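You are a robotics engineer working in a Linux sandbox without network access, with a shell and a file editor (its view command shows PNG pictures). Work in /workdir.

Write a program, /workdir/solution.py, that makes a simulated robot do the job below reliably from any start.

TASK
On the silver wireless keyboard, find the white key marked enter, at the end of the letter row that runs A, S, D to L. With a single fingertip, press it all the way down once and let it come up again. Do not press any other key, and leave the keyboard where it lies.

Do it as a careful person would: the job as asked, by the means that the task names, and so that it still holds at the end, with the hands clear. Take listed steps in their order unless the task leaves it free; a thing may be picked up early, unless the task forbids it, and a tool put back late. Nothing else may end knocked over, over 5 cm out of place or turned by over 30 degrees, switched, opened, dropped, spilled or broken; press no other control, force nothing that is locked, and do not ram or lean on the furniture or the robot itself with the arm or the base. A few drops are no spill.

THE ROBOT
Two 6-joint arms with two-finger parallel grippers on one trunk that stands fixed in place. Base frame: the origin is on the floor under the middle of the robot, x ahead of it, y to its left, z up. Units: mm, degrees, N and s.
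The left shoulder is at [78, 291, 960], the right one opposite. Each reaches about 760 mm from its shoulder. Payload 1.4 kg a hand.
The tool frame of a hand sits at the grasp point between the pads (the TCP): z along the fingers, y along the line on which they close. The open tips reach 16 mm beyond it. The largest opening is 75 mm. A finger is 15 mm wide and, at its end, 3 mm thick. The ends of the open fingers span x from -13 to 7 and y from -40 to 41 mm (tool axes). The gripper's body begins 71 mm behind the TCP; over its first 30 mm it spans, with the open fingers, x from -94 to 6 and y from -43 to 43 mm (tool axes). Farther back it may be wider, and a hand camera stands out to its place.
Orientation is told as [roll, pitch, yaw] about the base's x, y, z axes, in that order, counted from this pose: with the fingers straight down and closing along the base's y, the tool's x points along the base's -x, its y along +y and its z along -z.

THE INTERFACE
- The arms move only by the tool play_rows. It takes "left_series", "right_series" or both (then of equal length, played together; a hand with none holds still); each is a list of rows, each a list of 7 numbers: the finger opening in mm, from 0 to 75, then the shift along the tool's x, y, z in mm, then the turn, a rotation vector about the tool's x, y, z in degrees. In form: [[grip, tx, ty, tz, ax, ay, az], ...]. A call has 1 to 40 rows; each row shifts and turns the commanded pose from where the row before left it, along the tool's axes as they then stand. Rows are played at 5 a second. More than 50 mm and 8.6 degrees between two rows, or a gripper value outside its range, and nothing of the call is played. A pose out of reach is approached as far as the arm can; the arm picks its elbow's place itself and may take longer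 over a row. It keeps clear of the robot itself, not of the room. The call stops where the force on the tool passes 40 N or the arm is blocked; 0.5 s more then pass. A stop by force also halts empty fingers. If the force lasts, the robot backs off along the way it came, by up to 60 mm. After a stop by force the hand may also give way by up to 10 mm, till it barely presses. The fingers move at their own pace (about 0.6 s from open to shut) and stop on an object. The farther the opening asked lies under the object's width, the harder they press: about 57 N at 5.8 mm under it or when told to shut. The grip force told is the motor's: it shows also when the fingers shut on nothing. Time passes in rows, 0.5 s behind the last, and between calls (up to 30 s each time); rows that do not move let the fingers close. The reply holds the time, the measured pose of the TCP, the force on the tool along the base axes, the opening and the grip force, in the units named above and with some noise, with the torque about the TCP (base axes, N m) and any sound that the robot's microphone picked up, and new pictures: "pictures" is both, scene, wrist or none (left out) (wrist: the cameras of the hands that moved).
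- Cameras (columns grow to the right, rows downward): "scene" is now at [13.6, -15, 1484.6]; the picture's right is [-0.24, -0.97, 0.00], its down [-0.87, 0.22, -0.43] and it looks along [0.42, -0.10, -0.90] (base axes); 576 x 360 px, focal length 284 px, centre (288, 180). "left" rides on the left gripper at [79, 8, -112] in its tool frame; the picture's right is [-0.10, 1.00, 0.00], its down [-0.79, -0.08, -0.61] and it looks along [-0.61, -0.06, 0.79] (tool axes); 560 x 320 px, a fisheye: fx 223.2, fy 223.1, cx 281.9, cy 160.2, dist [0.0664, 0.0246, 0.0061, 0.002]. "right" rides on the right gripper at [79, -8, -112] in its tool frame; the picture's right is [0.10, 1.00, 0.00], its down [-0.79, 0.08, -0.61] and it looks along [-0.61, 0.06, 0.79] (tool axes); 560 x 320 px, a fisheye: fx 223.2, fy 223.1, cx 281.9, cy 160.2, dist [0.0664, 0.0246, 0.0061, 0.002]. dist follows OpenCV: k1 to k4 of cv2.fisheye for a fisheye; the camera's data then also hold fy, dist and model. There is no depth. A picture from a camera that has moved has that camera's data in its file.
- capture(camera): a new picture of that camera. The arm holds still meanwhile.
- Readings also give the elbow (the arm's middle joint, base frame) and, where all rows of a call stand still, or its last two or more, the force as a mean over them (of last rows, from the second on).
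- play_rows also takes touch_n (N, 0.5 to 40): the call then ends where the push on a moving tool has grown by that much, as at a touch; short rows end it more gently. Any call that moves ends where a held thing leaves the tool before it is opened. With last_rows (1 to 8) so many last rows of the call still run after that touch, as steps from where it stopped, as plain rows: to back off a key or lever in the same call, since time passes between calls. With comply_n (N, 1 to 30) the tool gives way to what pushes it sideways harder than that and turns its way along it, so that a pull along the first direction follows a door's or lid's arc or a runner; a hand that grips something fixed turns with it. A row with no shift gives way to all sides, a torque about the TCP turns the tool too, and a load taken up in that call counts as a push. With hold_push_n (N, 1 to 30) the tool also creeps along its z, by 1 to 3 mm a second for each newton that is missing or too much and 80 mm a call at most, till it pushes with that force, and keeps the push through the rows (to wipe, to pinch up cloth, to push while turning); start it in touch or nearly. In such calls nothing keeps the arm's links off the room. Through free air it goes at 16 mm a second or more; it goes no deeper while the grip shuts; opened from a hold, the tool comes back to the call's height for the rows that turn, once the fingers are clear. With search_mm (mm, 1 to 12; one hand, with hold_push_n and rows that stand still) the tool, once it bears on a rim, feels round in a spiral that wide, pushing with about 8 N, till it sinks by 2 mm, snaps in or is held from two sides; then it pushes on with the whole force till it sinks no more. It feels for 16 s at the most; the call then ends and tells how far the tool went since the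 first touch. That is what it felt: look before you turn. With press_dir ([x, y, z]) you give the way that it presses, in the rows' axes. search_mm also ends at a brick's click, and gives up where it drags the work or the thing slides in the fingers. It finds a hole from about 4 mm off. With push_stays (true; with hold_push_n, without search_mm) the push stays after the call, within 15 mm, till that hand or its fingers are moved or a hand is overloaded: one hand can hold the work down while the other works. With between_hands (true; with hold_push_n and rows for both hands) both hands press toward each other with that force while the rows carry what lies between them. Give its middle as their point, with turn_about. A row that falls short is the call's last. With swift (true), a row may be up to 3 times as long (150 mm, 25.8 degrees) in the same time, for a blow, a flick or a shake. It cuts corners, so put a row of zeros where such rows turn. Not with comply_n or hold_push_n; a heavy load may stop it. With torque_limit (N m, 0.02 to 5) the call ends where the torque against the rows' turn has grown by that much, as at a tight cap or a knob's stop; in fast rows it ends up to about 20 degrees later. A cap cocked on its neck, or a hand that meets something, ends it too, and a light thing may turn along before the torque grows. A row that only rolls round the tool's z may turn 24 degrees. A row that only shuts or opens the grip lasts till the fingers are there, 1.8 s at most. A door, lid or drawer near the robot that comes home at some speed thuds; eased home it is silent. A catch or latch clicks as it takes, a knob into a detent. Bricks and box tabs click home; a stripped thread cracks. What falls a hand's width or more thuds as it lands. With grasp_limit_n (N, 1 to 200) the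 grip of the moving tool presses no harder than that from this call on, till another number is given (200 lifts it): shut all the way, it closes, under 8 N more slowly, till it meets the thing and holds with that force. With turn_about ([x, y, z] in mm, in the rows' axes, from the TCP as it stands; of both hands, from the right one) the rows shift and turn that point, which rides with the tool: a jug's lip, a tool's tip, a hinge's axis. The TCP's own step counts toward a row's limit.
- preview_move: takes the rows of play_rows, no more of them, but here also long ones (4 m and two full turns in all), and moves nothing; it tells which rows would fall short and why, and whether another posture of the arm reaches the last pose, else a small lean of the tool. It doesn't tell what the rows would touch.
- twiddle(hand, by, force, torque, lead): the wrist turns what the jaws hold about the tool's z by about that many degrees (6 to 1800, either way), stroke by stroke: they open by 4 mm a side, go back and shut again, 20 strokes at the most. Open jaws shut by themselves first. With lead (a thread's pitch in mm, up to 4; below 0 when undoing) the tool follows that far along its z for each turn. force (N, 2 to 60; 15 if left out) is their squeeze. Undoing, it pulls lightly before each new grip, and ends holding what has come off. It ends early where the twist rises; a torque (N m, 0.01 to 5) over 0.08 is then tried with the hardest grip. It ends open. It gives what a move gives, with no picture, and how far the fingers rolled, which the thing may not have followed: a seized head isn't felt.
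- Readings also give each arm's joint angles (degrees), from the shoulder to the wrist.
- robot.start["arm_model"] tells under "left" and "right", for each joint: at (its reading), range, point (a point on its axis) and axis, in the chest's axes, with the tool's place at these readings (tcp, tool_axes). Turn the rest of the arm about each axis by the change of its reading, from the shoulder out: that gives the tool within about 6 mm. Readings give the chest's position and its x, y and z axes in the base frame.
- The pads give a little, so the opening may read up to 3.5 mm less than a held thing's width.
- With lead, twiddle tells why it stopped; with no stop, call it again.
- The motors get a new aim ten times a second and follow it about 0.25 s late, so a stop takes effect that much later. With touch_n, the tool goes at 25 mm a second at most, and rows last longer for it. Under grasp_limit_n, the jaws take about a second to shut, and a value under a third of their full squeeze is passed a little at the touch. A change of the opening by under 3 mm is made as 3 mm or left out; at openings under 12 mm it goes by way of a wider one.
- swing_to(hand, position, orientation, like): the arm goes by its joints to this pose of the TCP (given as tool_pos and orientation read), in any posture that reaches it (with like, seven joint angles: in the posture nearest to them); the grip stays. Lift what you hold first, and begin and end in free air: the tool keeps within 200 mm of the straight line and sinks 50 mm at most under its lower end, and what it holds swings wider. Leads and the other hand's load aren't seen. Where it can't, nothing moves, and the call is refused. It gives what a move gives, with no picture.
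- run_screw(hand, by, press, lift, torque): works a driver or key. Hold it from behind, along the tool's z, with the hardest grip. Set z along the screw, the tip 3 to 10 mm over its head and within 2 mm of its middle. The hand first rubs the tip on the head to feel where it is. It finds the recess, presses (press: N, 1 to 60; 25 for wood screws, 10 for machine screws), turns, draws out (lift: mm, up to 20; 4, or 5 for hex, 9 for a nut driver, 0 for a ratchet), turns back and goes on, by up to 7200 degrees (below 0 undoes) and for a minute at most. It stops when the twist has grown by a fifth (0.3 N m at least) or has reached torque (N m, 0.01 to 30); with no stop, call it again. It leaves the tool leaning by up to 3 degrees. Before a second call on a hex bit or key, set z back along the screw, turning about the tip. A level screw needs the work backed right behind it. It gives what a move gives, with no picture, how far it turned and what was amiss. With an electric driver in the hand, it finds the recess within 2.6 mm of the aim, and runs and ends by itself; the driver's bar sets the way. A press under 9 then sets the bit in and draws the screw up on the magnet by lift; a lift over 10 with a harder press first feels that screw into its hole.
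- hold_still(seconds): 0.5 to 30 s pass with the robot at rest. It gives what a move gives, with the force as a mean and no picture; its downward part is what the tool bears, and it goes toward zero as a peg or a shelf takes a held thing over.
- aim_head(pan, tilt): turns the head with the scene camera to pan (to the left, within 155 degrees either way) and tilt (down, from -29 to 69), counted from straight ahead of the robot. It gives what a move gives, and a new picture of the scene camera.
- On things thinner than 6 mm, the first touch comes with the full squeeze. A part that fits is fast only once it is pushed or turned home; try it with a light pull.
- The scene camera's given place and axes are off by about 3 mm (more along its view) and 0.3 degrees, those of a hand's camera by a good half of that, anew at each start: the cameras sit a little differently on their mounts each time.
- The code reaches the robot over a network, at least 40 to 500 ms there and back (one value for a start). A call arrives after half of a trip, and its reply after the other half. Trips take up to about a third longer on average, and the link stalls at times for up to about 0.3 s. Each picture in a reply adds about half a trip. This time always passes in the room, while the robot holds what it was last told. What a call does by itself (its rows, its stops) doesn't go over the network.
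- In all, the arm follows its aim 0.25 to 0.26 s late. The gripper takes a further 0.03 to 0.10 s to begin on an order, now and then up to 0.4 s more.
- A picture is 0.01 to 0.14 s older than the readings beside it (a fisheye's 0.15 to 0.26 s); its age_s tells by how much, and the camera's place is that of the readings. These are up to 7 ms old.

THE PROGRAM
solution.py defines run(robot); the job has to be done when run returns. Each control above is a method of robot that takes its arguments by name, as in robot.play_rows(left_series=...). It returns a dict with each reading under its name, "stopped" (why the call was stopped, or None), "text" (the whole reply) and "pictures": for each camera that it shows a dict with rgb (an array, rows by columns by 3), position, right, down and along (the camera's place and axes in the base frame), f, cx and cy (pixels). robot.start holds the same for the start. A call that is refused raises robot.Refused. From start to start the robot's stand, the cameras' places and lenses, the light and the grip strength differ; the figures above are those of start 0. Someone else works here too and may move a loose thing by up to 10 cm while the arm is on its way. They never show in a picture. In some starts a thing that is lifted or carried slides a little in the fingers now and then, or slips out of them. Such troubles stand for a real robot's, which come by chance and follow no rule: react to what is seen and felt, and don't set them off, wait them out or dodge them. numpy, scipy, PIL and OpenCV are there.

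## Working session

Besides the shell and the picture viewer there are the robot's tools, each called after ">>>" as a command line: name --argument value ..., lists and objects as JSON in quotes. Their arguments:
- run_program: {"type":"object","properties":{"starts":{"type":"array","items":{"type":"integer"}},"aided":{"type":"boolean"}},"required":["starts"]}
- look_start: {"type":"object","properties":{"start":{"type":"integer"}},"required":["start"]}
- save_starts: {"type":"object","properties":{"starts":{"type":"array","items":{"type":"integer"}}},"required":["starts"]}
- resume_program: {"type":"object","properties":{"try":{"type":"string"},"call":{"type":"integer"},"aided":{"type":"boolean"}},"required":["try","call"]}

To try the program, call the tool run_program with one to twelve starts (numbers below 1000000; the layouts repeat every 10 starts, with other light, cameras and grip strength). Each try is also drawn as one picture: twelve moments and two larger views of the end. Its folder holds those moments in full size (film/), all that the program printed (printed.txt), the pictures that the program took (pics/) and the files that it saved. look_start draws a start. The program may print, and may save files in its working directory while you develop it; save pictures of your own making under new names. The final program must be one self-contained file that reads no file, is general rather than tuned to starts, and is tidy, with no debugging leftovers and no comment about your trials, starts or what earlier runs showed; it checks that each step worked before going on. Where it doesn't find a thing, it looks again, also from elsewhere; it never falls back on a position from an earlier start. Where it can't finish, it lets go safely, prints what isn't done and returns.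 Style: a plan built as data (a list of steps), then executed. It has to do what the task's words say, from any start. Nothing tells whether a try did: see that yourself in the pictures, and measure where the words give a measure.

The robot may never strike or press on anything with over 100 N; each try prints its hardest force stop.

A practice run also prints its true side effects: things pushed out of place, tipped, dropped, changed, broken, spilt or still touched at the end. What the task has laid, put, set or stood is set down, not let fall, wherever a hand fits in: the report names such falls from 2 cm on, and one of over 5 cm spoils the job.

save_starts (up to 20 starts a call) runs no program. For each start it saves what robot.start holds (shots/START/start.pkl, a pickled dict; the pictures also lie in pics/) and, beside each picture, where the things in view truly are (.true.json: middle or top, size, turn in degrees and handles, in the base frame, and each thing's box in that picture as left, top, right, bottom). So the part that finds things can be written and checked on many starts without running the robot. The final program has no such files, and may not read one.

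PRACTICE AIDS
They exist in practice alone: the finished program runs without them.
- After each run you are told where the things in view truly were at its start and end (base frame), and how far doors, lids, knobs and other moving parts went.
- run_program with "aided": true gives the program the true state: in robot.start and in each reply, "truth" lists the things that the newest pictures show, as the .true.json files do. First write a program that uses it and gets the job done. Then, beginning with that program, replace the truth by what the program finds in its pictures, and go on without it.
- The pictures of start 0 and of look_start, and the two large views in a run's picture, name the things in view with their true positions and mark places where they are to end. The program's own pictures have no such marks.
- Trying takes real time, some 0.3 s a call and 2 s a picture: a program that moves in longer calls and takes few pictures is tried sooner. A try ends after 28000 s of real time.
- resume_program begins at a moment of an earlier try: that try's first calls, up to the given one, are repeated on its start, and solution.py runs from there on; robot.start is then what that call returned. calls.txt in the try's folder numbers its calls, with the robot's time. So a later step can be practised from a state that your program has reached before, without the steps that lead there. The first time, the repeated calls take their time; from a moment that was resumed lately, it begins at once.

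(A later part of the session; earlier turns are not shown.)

>>> run_program --starts '[0]' --aided true

```text
start 0: the program ran to its end; ended at 90 s after 53 calls; force stops 0; side effects: none; picture: runs/005_start0/film.png
truly, at the start (base frame, mm): enter key middle [577.0, -15.0, 749.0], slid to -0.0 (shut 0.0, open 2.0); alt key middle [539.0, 193.0, 746.0], slid to -0.0 (shut 0.0, open 2.0); space key middle [539.0, 100.0, 746.0], slid to -0.0 (shut 0.0, open 2.0); control key middle [539.0, 222.0, 746.0], slid to -0.0 (shut 0.0, open 2.0); letter c key middle [558.0, 144.0, 748.0], slid to -0.0 (shut 0.0, open 2.0); letter x key middle [558.0, 163.0, 748.0], slid to -0.0 (shut 0.0, open 2.0); letter v key middle [558.0, 124.0, 748.0], slid to -0.0 (shut 0.0, open 2.0); letter z key middle [558.0, 183.0, 748.0], slid to -0.0 (shut 0.0, open 2.0); letter b key middle [558.0, 105.0, 748.0], slid to -0.0 (shut 0.0, open 2.0); shift key middle [558.0, 214.0, 748.0], slid to -0.0 (shut 0.0, open 2.0); letter n key middle [558.0, 85.0, 748.0], slid to -0.0 (shut 0.0, open 2.0); letter m key middle [558.0, 66.0, 748.0], slid to -0.0 (shut 0.0, open 2.0); letter d key middle [577.0, 154.0, 749.0], slid to -0.0 (shut 0.0, open 2.0); letter f key middle [577.0, 134.0, 749.0], slid to -0.0 (shut 0.0, open 2.0); letter s key middle [577.0, 173.0, 749.0], slid to -0.0 (shut 0.0, open 2.0); letter g key middle [577.0, 115.0, 749.0], slid to -0.0 (shut 0.0, open 2.0)
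truly, at the end (base frame, mm): enter key middle [577.0, -15.0, 749.0], slid to -0.0 (shut 0.0, open 2.0); backspace key middle [614.0, -17.0, 752.0], slid to -0.0 (shut 0.0, open 2.0); close bracket key middle [596.0, -22.0, 750.0], slid to -0.0 (shut 0.0, open 2.0); open bracket key middle [596.0, 3.0, 750.0], slid to -0.0 (shut 0.0, open 2.0); print key middle [630.0, -7.0, 753.0], slid to -0.0 (shut 0.0, open 2.0); equals key middle [614.0, 12.0, 752.0], slid to -0.0 (shut 0.0, open 2.0); delete key middle [630.0, -27.0, 753.0], slid to -0.0 (shut 0.0, open 2.0); function eleven key middle [630.0, 12.0, 753.0], slid to -0.0 (shut 0.0, open 2.0); letter p key middle [596.0, 22.0, 750.0], slid to -0.0 (shut 0.0, open 2.0); semicolon key middle [577.0, 17.0, 749.0], slid to -0.0 (shut 0.0, open 2.0); dash key middle [614.0, 32.0, 752.0], slid to -0.0 (shut 0.0, open 2.0); up arrow key middle [559.0, -19.0, 748.0], slid to -0.0 (shut 0.0, open 2.0); function ten key middle [630.0, 32.0, 753.0], slid to -0.0 (shut 0.0, open 2.0); slash key middle [558.0, 7.0, 748.0], slid to -0.0 (shut 0.0, open 2.0); letter o key middle [596.0, 42.0, 750.0], slid to -0.0 (shut 0.0, open 2.0); letter l key middle [577.0, 37.0, 749.0], slid to -0.0 (shut 0.0, open 2.0)
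truly, parts that move: enter key slides from 0 (shut) to 2 (open) mm: -0 at the start, -0 to 1.6 on the way, -0 at the end; alt key slides from 0 (shut) to 2 (open) mm: -0 at the start, -0 to -0 on the way, -0 at the end; space key slides from 0 (shut) to 2 (open) mm: -0 at the start, -0 to -0 on the way, -0 at the end; control key slides from 0 (shut) to 2 (open) mm: -0 at the start, -0 to -0 on the way, -0 at the end; letter c key slides from 0 (shut) to 2 (open) mm: -0 at the start, -0 to -0 on the way, -0 at the end; letter x key slides from 0 (shut) to 2 (open) mm: -0 at the start, -0 to -0 on the way, -0 at the end; letter v key slides from 0 (shut) to 2 (open) mm: -0 at the start, -0 to -0 on the way, -0 at the end; letter z key slides from 0 (shut) to 2 (open) mm: -0 at the start, -0 to -0 on the way, -0 at the end
 762. ] 57 58 0.07 F [-2.2, -1.5, 1.7] [30.6, 53.9, 0.0, 79.4, 11.1, 109.1, 109.4] None [('enter key', 0.6, [577.0, -15.0, 748.0])] []
dn3 t 78.7 tip [ 0.6 -2.3  1.1] cmd [588.9  -4.8 790.4] read-cmd [1.6 0.2 9.9] board [572.6  -3.4 761.8] 57 58 0.08 F [-1.9, -0.8, 1.3] [30.5, 53.9, 0.0, 79.4, 11.1, 109.1, 109.4] None [('enter key', 0.6, [577.0, -15.0, 748.0])] []
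dn4 t 79.9 tip [ 0.6 -2.4  0.3] cmd [588.4  -5.1 788.4] read-cmd [ 2.   0.6 10.8] board [572.5  -3.3 761.5] 57 58 0.09 F [-3.1, -1.3, 2.5] [30.6, 54.1, 0.0, 79.4, 10.9, 109.1, 109.4] None [('enter key', 1.6, [577.0, -15.0, 747.0])] ['heard: click']
dn5 t 81.2 tip [ 0.6 -2.   0.1] cmd [587.8  -5.4 786.3] read-cmd [ 2.8  1.  12.5] board [572.1  -3.3 761.3] 57 58 0.09 F [-5.4, -2.9, 2.1] [30.6, 54.3, 0.0, 79.0, 11.4, 109.1, 109.4] None [('enter key', 1.6, [577.0, -15.0, 747.0])] []
dn6 t 82.5 tip [ 0.5 -1.9  0.2] cmd [587.3  -5.7 784.2] read-cmd [ 3.5  1.3 14.5] board [572.4  -3.4 761.1] 57 58 0.08 F [-2.8, -1.9, 4.0] [30.5, 54.3, 0.0, 79.0, 11.4, 109.1, 109.4] None [('enter key', 1.6, [577.0, -15.0, 747.0])] []
dn7 t 83.8 tip [ 0.6 -1.8  0.1] cmd [586.8  -6.  782.1] read-cmd [ 4.   1.8 16.5] board [572.2  -3.2 761.1] 57 58 0.08 F [-0.7, -2.0, 3.7] [30.6, 54.3, 0.0, 79.0, 11.3, 109.1, 109.4] None [('enter key', 1.6, [577.0, -15.0, 747.0])] []
dn8 t 85.1 tip [ 0.5 -2.   0.2] cmd [586.2  -6.3 780. ] read-cmd [ 4.6  2.1 18.4] board [572.5  -3.2 760.9] 57 58 0.09 F [-1.2, -0.6, 4.0] [30.6, 54.4, 0.0, 79.0, 11.3, 109.1, 109.4] None [('enter key', 1.6, [577.0, -15.0, 747.0])] []
dn9 t 86.4 tip [ 0.5 -2.   0. ] cmd [585.7  -6.7 778. ] read-cmd [ 5.1  2.7 20.2] board [572.4  -3.1 760.8] 57 58 0.09 F [-1.2, -0.4, 5.5] [30.6, 54.4, 0.0, 79.0, 11.2, 109.1, 109.4] None [('enter key', 1.6, [577.0, -15.0, 747.0])] []
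dn10 t 87.7 tip [ 0.6 -2.   0.1] cmd [585.1  -7.  775.9] read-cmd [ 5.9  2.5 22.1] board [572.6  -3.4 760.5] 57 58 0.08 F [-5.1, -2.6, 5.4] [30.5, 54.4, 0.0, 79.0, 11.2, 109.1, 109.4] None [('enter key', 1.6, [577.0, -15.0, 747.0])] []
dn11 t 89.0 tip [ 0.7 -2.  -0. ] cmd [584.6  -7.3 773.8] read-cmd [ 6.6  2.6 23.9] board [572.8  -3.5 760.4] 57 58 0.09 F [-5.9, -3.6, 5.9] [30.5, 54.4, 0.0, 79.0, 11.1, 109.1, 109.4] None [('enter key', 1.6, [577.0, -15.0, 747.0])] []
up t 90.3 tip [-1.9  3.2 14.2] cmd [598.5   0.9 835.6] read-cmd [ -2.8  -2.5 -14.8] board [575.2  -1.7 767.9] 59 60 0.05 F [1.8, 1.1, -2.6] [30.6, 52.2, 0.0, 78.9, 11.5, 109.2, 109.4] None [('enter key', -0.0, [577.0, -15.0, 749.0])] []
```

```bash
cd /workdir; cat runs/005_start0/printed.txt | sed 's/enter key//; s/None//'
```

```text
h70 t 8.3 tip [ 9.6 10.  68.6] cmd [597.1 -15.5 858.8] read-cmd [ 1.5  1.7 10.4] board [576.4  -0.9 762.4] 48 48 0.05 F [0.1, 0.5, 2.2] [29.1, 47.1, 0.0, 75.7, 20.3, 107.9, 107.9]  [('', -0.0, [577.0, -15.0, 749.0])] []
h45 t 10.2 tip [ 1.   0.8 43.9] cmd [588.8  -5.9 834.6] read-cmd [1.3 1.6 8.8] board [574.5  -0.6 761.9] 55 55 0.06 F [0.8, 0.3, 1.8] [30.5, 49.0, 0.0, 78.5, 16.2, 108.7, 109.1]  [('', -0.0, [577.0, -15.0, 749.0])] []
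h28 t 11.7 tip [ 0.4  0.7 27.8] cmd [589.1  -5.  818.7] read-cmd [1.6 1.2 9. ] board [573.3  -1.4 762.2] 56 56 0.07 F [1.6, 0.2, 2.4] [30.5, 50.7, 0.0, 79.1, 13.8, 108.7, 109.1]  [('', -0.0, [577.0, -15.0, 749.0])] []
h18 t 13.1 tip [ 0.2  0.1 18.1] cmd [589.2  -4.5 808.8] read-cmd [1.6 0.7 9.1] board [572.8  -2.1 762.1] 57 57 0.05 F [-0.6, -0.5, 1.1] [30.5, 51.7, 0.0, 79.6, 12.3, 108.7, 109.1]  [('', -0.0, [577.0, -15.0, 749.0])] []
h10 t 14.6 tip [ 0.7 -1.7  8.2] cmd [589.6  -4.3 800.7] read-cmd [0.5 0.3 7.1] board [572.5  -2.3 762.1] 58 58 0.06 F [-3.3, -1.0, 1.4] [30.5, 52.9, 0.0, 79.7, 11.5, 108.7, 109.1]  [('', -0.0, [577.0, -15.0, 749.0])] []
perdeg [ 1.7 -3.6 -9.7] 
TAP-3 t 16.8 tip [-3.3  6.9 29. ] cmd [598.2   0.9 847.2] read-cmd [-0.9 -2.8 -8.9] board [576.   -2.1 769.9] 62 62 0.05 F [-0.9, -0.4, -2.3] [30.4, 49.9, 0.0, 80.1, 10.8, 108.8, 109.3]  [('', -0.0, [577.0, -15.0, 749.0])] []
h25 t 18.5 tip [-2.8  6.9 38.4] cmd [594.2  -1.3 831. ] read-cmd [ 2.2 -0.   7.9] board [574.5  -1.5 761.8] 57 57 0.05 F [-3.4, -2.5, 0.7] [30.5, 50.7, 0.0, 76.8, 15.6, 108.9, 109.3]  [('', -0.0, [577.0, -15.0, 749.0])] []
h16 t 20.2 tip [-0.9  3.5 17.3] cmd [591.4  -2.9 808.4] read-cmd [2.8 0.7 9.4] board [573.   -1.6 762.2] 58 58 0.05 F [-1.5, -1.5, 2.6] [30.5, 52.5, 0.0, 78.5, 12.4, 108.9, 109.3]  [('', -0.0, [577.0, -15.0, 749.0])] []
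h10 t 21.4 tip [-1.4  3.5 11.2] cmd [591.3  -2.5 801. ] read-cmd [ 3.   0.7 10.4] board [572.5  -2.  761.9] 59 59 0.05 F [0.4, -0.2, 2.8] [30.5, 53.2, 0.0, 78.7, 11.4, 109.0, 109.3]  [('', -0.0, [577.0, -15.0, 749.0])] []
perdeg [ 1.7 -3.6 -9.8] click
TAP-1 t 23.6 tip [-4.   8.5 27.8] cmd [600.3   2.9 847.7] read-cmd [ -1.4  -2.8 -11. ] board [575.8  -1.  769.3] 62 62 0.06 F [-2.1, -1.8, -0.1] [30.5, 50.6, 0.0, 78.9, 11.4, 109.1, 109.3]  [('', -0.0, [577.0, -15.0, 749.0])] ['heard: click']
h25 t 25.4 tip [-2.9  6.8 39.1] cmd [594.6   0.1 832.5] read-cmd [ 1.1 -1.   6.5] board [573.9  -1.4 761.3] 57 57 0.07 F [-4.9, -3.2, 1.4] [30.6, 50.7, 0.0, 76.6, 16.1, 109.0, 109.4]  [('', -0.0, [577.0, -15.0, 749.0])] []
h16 t 27.0 tip [-2.1  3.8 18.9] cmd [592.   -1.6 809.2] read-cmd [ 2.6 -0.4  9.6] board [573.4  -2.4 761.5] 60 60 0.05 F [0.1, 0.3, 1.1] [30.5, 52.5, 0.0, 78.3, 12.5, 109.0, 109.4]  [('', -0.0, [577.0, -15.0, 749.0])] []
h10 t 28.5 tip [-2.6  3.8 10.7] cmd [591.6  -2.4 800.3] read-cmd [ 3.1  0.7 10.1] board [572.6  -3.  761.2] 62 63 0.05 F [1.5, 1.2, 1.4] [30.5, 53.4, 0.0, 78.6, 11.2, 109.0, 109.4]  [('', -0.0, [577.0, -15.0, 749.0])] []
perdeg [ 1.7 -3.6 -9.8] click
TAP1 t 30.7 tip [-5.1  9.8 27.5] cmd [600.8   3.1 847.1] read-cmd [ -1.2  -1.9 -11.1] board [575.3  -1.1 768.5] 63 63 0.04 F [-0.5, 0.0, -1.8] [30.6, 50.8, 0.0, 78.8, 11.2, 109.1, 109.4]  [('', -0.0, [577.0, -15.0, 749.0])] ['heard: click']
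h25 t 32.5 tip [-1.6  3.3 34.7] cmd [593.7  -0.8 832.1] read-cmd [-0.4 -1.3  2.6] board [574.   -1.5 762. ] 56 56 0.05 F [-3.2, -2.8, 0.1] [30.6, 50.8, 0.0, 76.9, 16.3, 109.0, 109.4]  [('', -0.0, [577.0, -15.0, 749.0])] []
h16 t 34.1 tip [-2.1  2.9 18.2] cmd [594.3  -1.3 813.4] read-cmd [ 0.2 -0.4  4.8] board [573.6  -2.4 761.9] 60 60 0.07 F [-3.6, -1.9, 1.9] [30.6, 52.9, 0.0, 77.0, 14.3, 109.0, 109.4]  [('', -0.0, [577.0, -15.0, 749.0])] []
h10 t 35.6 tip [-4.3  5.8 14.1] cmd [594.8  -2.1 805.2] read-cmd [2.7 1.5 9.2] board [573.7  -3.5 761.6] 62 63 0.05 F [-0.4, -0.4, 2.2] [30.5, 53.7, 0.0, 77.0, 12.9, 109.0, 109.4]  [('', -0.0, [577.0, -15.0, 749.0])] []
perdeg [ 1.7 -3.5 -9.8] click
TAP3 t 37.8 tip [-6.4 11.1 32.3] cmd [603.4   3.2 852.2] read-cmd [ -1.5  -2.8 -12.9] board [576.6  -3.1 767. ] 63 63 0.05 F [4.1, 2.9, -2.9] [30.3, 51.1, 0.0, 77.3, 12.8, 109.0, 109.2]  [('', -0.0, [577.0, -15.0, 749.0])] ['heard: click']
h25 t 39.7 tip [-4.5  7.3 37.3] cmd [595.4  -2.  832.3] read-cmd [2.2 1.3 5.7] board [575.   -2.7 762. ] 62 62 0.05 F [-3.6, -2.0, 0.4] [30.4, 51.2, 0.0, 75.8, 16.4, 108.9, 109.3]  [('', -0.0, [577.0, -15.0, 749.0])] []
h16 t 41.3 tip [-2.2  3.3 20.1] cmd [592.2  -5.4 810.7] read-cmd [2.3 2.6 9.7] board [573.8  -3.3 762. ] 59 59 0.04 F [1.4, -0.1, 1.9] [30.4, 52.1, 0.0, 78.4, 12.8, 108.9, 109.3]  [('', -0.0, [577.0, -15.0, 749.0])] []
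h10 t 42.8 tip [-2.   1.7 10.4] cmd [592.4  -6.2 800.7] read-cmd [1.5 2.5 9.6] board [573.8  -4.4 761.8] 61 61 0.06 F [-1.4, 0.1, 2.6] [30.4, 53.1, 0.0, 79.1, 11.2, 108.9, 109.3]  [('', -0.0, [577.0, -15.0, 749.0])] []
perdeg [ 1.7 -3.6 -9.8] click
TAP5 t 45.2 tip [-4.9  9.1 31.8] cmd [601.4  -0.8 847.3] read-cmd [-0.7 -1.1 -9. ] board [577.8  -3.4 766.6] 63 63 0.05 F [7.3, 4.7, -1.5] [30.2, 50.4, 0.0, 79.3, 10.7, 108.9, 109.2]  [('', -0.0, [577.0, -15.0, 749.0])] ['heard: click']
h25 t 47.0 tip [-2.4  6.5 37. ] cmd [595.3  -4.5 828.1] read-cmd [1.6 0.8 9.3] board [575.3  -3.6 761.7] 57 57 0.05 F [-5.2, -3.0, 0.8] [30.3, 50.6, 0.0, 77.4, 15.0, 108.9, 109.3]  [('', -0.0, [577.0, -15.0, 749.0])] []
h16 t 48.7 tip [-2.3  4.3 17.2] cmd [592.9  -5.7 806.9] read-cmd [ 3.3  1.7 10.6] board [574.4  -4.7 761.8] 60 60 0.05 F [2.2, 1.3, 1.8] [30.2, 52.6, 0.0, 78.5, 12.1, 108.9, 109.3]  [('', -0.0, [577.0, -15.0, 749.0])] []
h10 t 50.0 tip [-1.5  2.3  9.6] cmd [592.   -6.6 799.6] read-cmd [ 2.7  2.  10.2] board [573.9  -4.7 761.9] 59 59 0.06 F [-0.7, 0.4, 1.8] [30.3, 53.2, 0.0, 79.2, 10.9, 108.9, 109.3]  [('', -0.0, [577.0, -15.0, 749.0])] []
perdeg [ 1.7 -3.6 -9.8] click
TAP8 t 52.2 tip [-2.8  7.5 25.7] cmd [601.1  -1.2 846.2] read-cmd [ -2.8  -0.9 -11.5] board [575.8  -2.1 769.5] 60 60 0.06 F [0.3, -0.4, -2.6] [30.2, 50.5, 0.0, 79.7, 10.7, 108.6, 109.1]  [('', -0.0, [577.0, -15.0, 749.0])] ['heard: click']
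h25 t 53.9 tip [-2.7  8.  40.3] cmd [596.4  -2.8 833.2] read-cmd [1.3 0.3 7.7] board [574.9  -2.7 761.8] 57 57 0.05 F [-5.1, -3.6, 1.3] [30.2, 50.6, 0.0, 76.3, 16.1, 108.6, 109.0]  [('', -0.0, [577.0, -15.0, 749.0])] []
h16 t 55.9 tip [-1.3  4.2 17.7] cmd [592.6  -4.3 808.5] read-cmd [2.8 0.4 9.1] board [573.5  -3.6 761.5] 58 58 0.04 F [4.9, 2.9, 0.6] [30.2, 52.5, 0.0, 78.4, 12.3, 108.6, 109.0]  [('', -0.0, [577.0, -15.0, 749.0])] []
h10 t 57.2 tip [-0.6  3.  10.4] cmd [591.7  -4.2 800.8] read-cmd [2.5 0.5 9.8] board [572.7  -3.1 762. ] 58 58 0.05 F [0.9, 0.4, 2.3] [30.3, 53.1, 0.0, 79.3, 10.9, 108.6, 109.1]  [('', -0.0, [577.0, -15.0, 749.0])] []
perdeg [ 1.7 -3.6 -9.8] click
TAP12 t 59.5 tip [-3.2  8.3 28.1] cmd [600.8   1.3 847.4] read-cmd [-2.3 -2.  -9.9] board [575.6  -1.  769.8] 60 60 0.06 F [4.7, 2.0, -4.1] [30.4, 50.3, 0.0, 79.4, 11.1, 108.9, 109.1]  [('', -0.0, [577.0, -15.0, 749.0])] ['heard: click']
h25 t 61.4 tip [-2.3  7.6 40.1] cmd [595.2  -0.8 831.9] read-cmd [ 1.5 -0.6  9. ] board [574.2  -1.3 762.1] 57 57 0.05 F [-4.9, -2.9, 0.2] [30.4, 50.5, 0.0, 76.6, 16.0, 108.8, 109.1]  [('', -0.0, [577.0, -15.0, 749.0])] []
h16 t 63.3 tip [-2.1  3.2 16.4] cmd [591.9  -1.9 807.5] read-cmd [2.1 0.3 9.1] board [573.   -2.3 761.8] 59 59 0.06 F [0.2, -0.2, 1.7] [30.5, 52.7, 0.0, 78.4, 12.3, 108.8, 109.1]  [('', -0.0, [577.0, -15.0, 749.0])] []
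h10 t 64.6 tip [-1.9  2.5 10.8] cmd [592.   -2.6 801.1] read-cmd [1.5 1.  9.9] board [572.6  -2.3 761.9] 61 61 0.05 F [0.0, -0.3, 1.8] [30.6, 53.1, 0.0, 79.0, 11.2, 108.8, 109.1]  [('', -0.0, [577.0, -15.0, 749.0])] []
perdeg [ 1.7 -3.6 -9.8] click, click
TAP5 t 68.4 tip [-4.9  9.7 30.2] cmd [601.    2.7 847.8] read-cmd [ -1.8  -2.3 -11.6] board [575.2  -1.6 766.2] 63 63 0.05 F [0.1, 0.9, -0.7] [30.5, 50.7, 0.0, 78.9, 11.3, 109.1, 109.3]  [('', -0.0, [577.0, -15.0, 749.0])] ['heard: click, click']
h25 t 70.2 tip [-2.7  6.  37. ] cmd [594.3  -0.9 830.1] read-cmd [ 1.2 -0.6  7.6] board [574.2  -1.8 762.1] 57 57 0.05 F [-5.5, -2.8, 0.5] [30.5, 50.8, 0.0, 76.8, 15.8, 109.1, 109.3]  [('', -0.0, [577.0, -15.0, 749.0])] []
h16 t 71.9 tip [-2.2  4.3 17.9] cmd [592.3  -2.4 808.9] read-cmd [3.1 0.6 9.2] board [573.5  -2.5 761.8] 60 60 0.06 F [0.1, 0.2, 0.8] [30.5, 52.7, 0.0, 77.8, 13.0, 109.1, 109.4]  [('', -0.0, [577.0, -15.0, 749.0])] []
h10 t 73.4 tip [-2.1  2.9 11.3] cmd [591.4  -3.3 800.9] read-cmd [ 2.8  1.3 10.6] board [573.   -2.8 761.9] 60 60 0.05 F [0.5, 0.7, 2.4] [30.6, 53.2, 0.0, 78.5, 11.7, 109.1, 109.4]  [('', -0.0, [577.0, -15.0, 749.0])] []
dn0 t 74.7 tip [-1.2  1.1  5.7] cmd [590.4  -3.9 796.7] read-cmd [2.6 0.7 9.1] board [572.9  -3.4 762. ] 59 59 0.07 F [-0.1, 0.1, 0.5] [30.5, 53.5, 0.0, 79.4, 10.6, 109.1, 109.4]  [('', -0.0, [577.0, -15.0, 749.0])] []
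dn1 t 76.0 tip [ 0.7 -2.3  1.3] cmd [589.9  -4.2 794.6] read-cmd [ 0.5 -0.4  6.1] board [572.5  -3.3 762. ] 57 58 0.07 F [-3.4, -2.5, 2.3] [30.5, 53.9, 0.0, 79.4, 11.1, 109.1, 109.4]  [('', 0.5, [577.0, -15.0, 748.0])] []
dn2 t 77.3 tip [ 0.7 -2.3  1.3] cmd [589.4  -4.5 792.5] read-cmd [1.  0.1 8.1] board [572.5  -3.1 762. ] 57 58 0.07 F [-2.2, -1.5, 1.7] [30.6, 53.9, 0.0, 79.4, 11.1, 109.1, 109.4]  [('', 0.6, [577.0, -15.0, 748.0])] []
dn3 t 78.7 tip [ 0.6 -2.3  1.1] cmd [588.9  -4.8 790.4] read-cmd [1.6 0.2 9.9] board [572.6  -3.4 761.8] 57 58 0.08 F [-1.9, -0.8, 1.3] [30.5, 53.9, 0.0, 79.4, 11.1, 109.1, 109.4]  [('', 0.6, [577.0, -15.0, 748.0])] []
dn4 t 79.9 tip [ 0.6 -2.4  0.3] cmd [588.4  -5.1 788.4] read-cmd [ 2.   0.6 10.8] board [572.5  -3.3 761.5] 57 58 0.09 F [-3.1, -1.3, 2.5] [30.6, 54.1, 0.0, 79.4, 10.9, 109.1, 109.4]  [('', 1.6, [577.0, -15.0, 747.0])] ['heard: click']
dn5 t 81.2 tip [ 0.6 -2.   0.1] cmd [587.8  -5.4 786.3] read-cmd [ 2.8  1.  12.5] board [572.1  -3.3 761.3] 57 58 0.09 F [-5.4, -2.9, 2.1] [30.6, 54.3, 0.0, 79.0, 11.4, 109.1, 109.4]  [('', 1.6, [577.0, -15.0, 747.0])] []
dn6 t 82.5 tip [ 0.5 -1.9  0.2] cmd [587.3  -5.7 784.2] read-cmd [ 3.5  1.3 14.5] board [572.4  -3.4 761.1] 57 58 0.08 F [-2.8, -1.9, 4.0] [30.5, 54.3, 0.0, 79.0, 11.4, 109.1, 109.4]  [('', 1.6, [577.0, -15.0, 747.0])] []
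dn7 t 83.8 tip [ 0.6 -1.8  0.1] cmd [586.8  -6.  782.1] read-cmd [ 4.   1.8 16.5] board [572.2  -3.2 761.1] 57 58 0.08 F [-0.7, -2.0, 3.7] [30.6, 54.3, 0.0, 79.0, 11.3, 109.1, 109.4]  [('', 1.6, [577.0, -15.0, 747.0])] []
dn8 t 85.1 tip [ 0.5 -2.   0.2] cmd [586.2  -6.3 780. ] read-cmd [ 4.6  2.1 18.4] board [572.5  -3.2 760.9] 57 58 0.09 F [-1.2, -0.6, 4.0] [30.6, 54.4, 0.0, 79.0, 11.3, 109.1, 109.4]  [('', 1.6, [577.0, -15.0, 747.0])] []
dn9 t 86.4 tip [ 0.5 -2.   0. ] cmd [585.7  -6.7 778. ] read-cmd [ 5.1  2.7 20.2] board [572.4  -3.1 760.8] 57 58 0.09 F [-1.2, -0.4, 5.5] [30.6, 54.4, 0.0, 79.0, 11.2, 109.1, 109.4]  [('', 1.6, [577.0, -15.0, 747.0])] []
dn10 t 87.7 tip [ 0.6 -2.   0.1] cmd [585.1  -7.  775.9] read-cmd [ 5.9  2.5 22.1] board [572.6  -3.4 760.5] 57 58 0.08 F [-5.1, -2.6, 5.4] [30.5, 54.4, 0.0, 79.0, 11.2, 109.1, 109.4]  [('', 1.6, [577.0, -15.0, 747.0])] []
dn11 t 89.0 tip [ 0.7 -2.  -0. ] cmd [584.6  -7.3 773.8] read-cmd [ 6.6  2.6 23.9] board [572.8  -3.5 760.4] 57 58 0.09 F [-5.9, -3.6, 5.9] [30.5, 54.4, 0.0, 79.0, 11.1, 109.1, 109.4]  [('', 1.6, [577.0, -15.0, 747.0])] []
up t 90.3 tip [-1.9  3.2 14.2] cmd [598.5   0.9 835.6] read-cmd [ -2.8  -2.5 -14.8] board [575.2  -1.7 767.9] 59 60 0.05 F [1.8, 1.1, -2.6] [30.6, 52.2, 0.0, 78.9, 11.5, 109.2, 109.4]  [('', -0.0, [577.0, -15.0, 749.0])] []
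```

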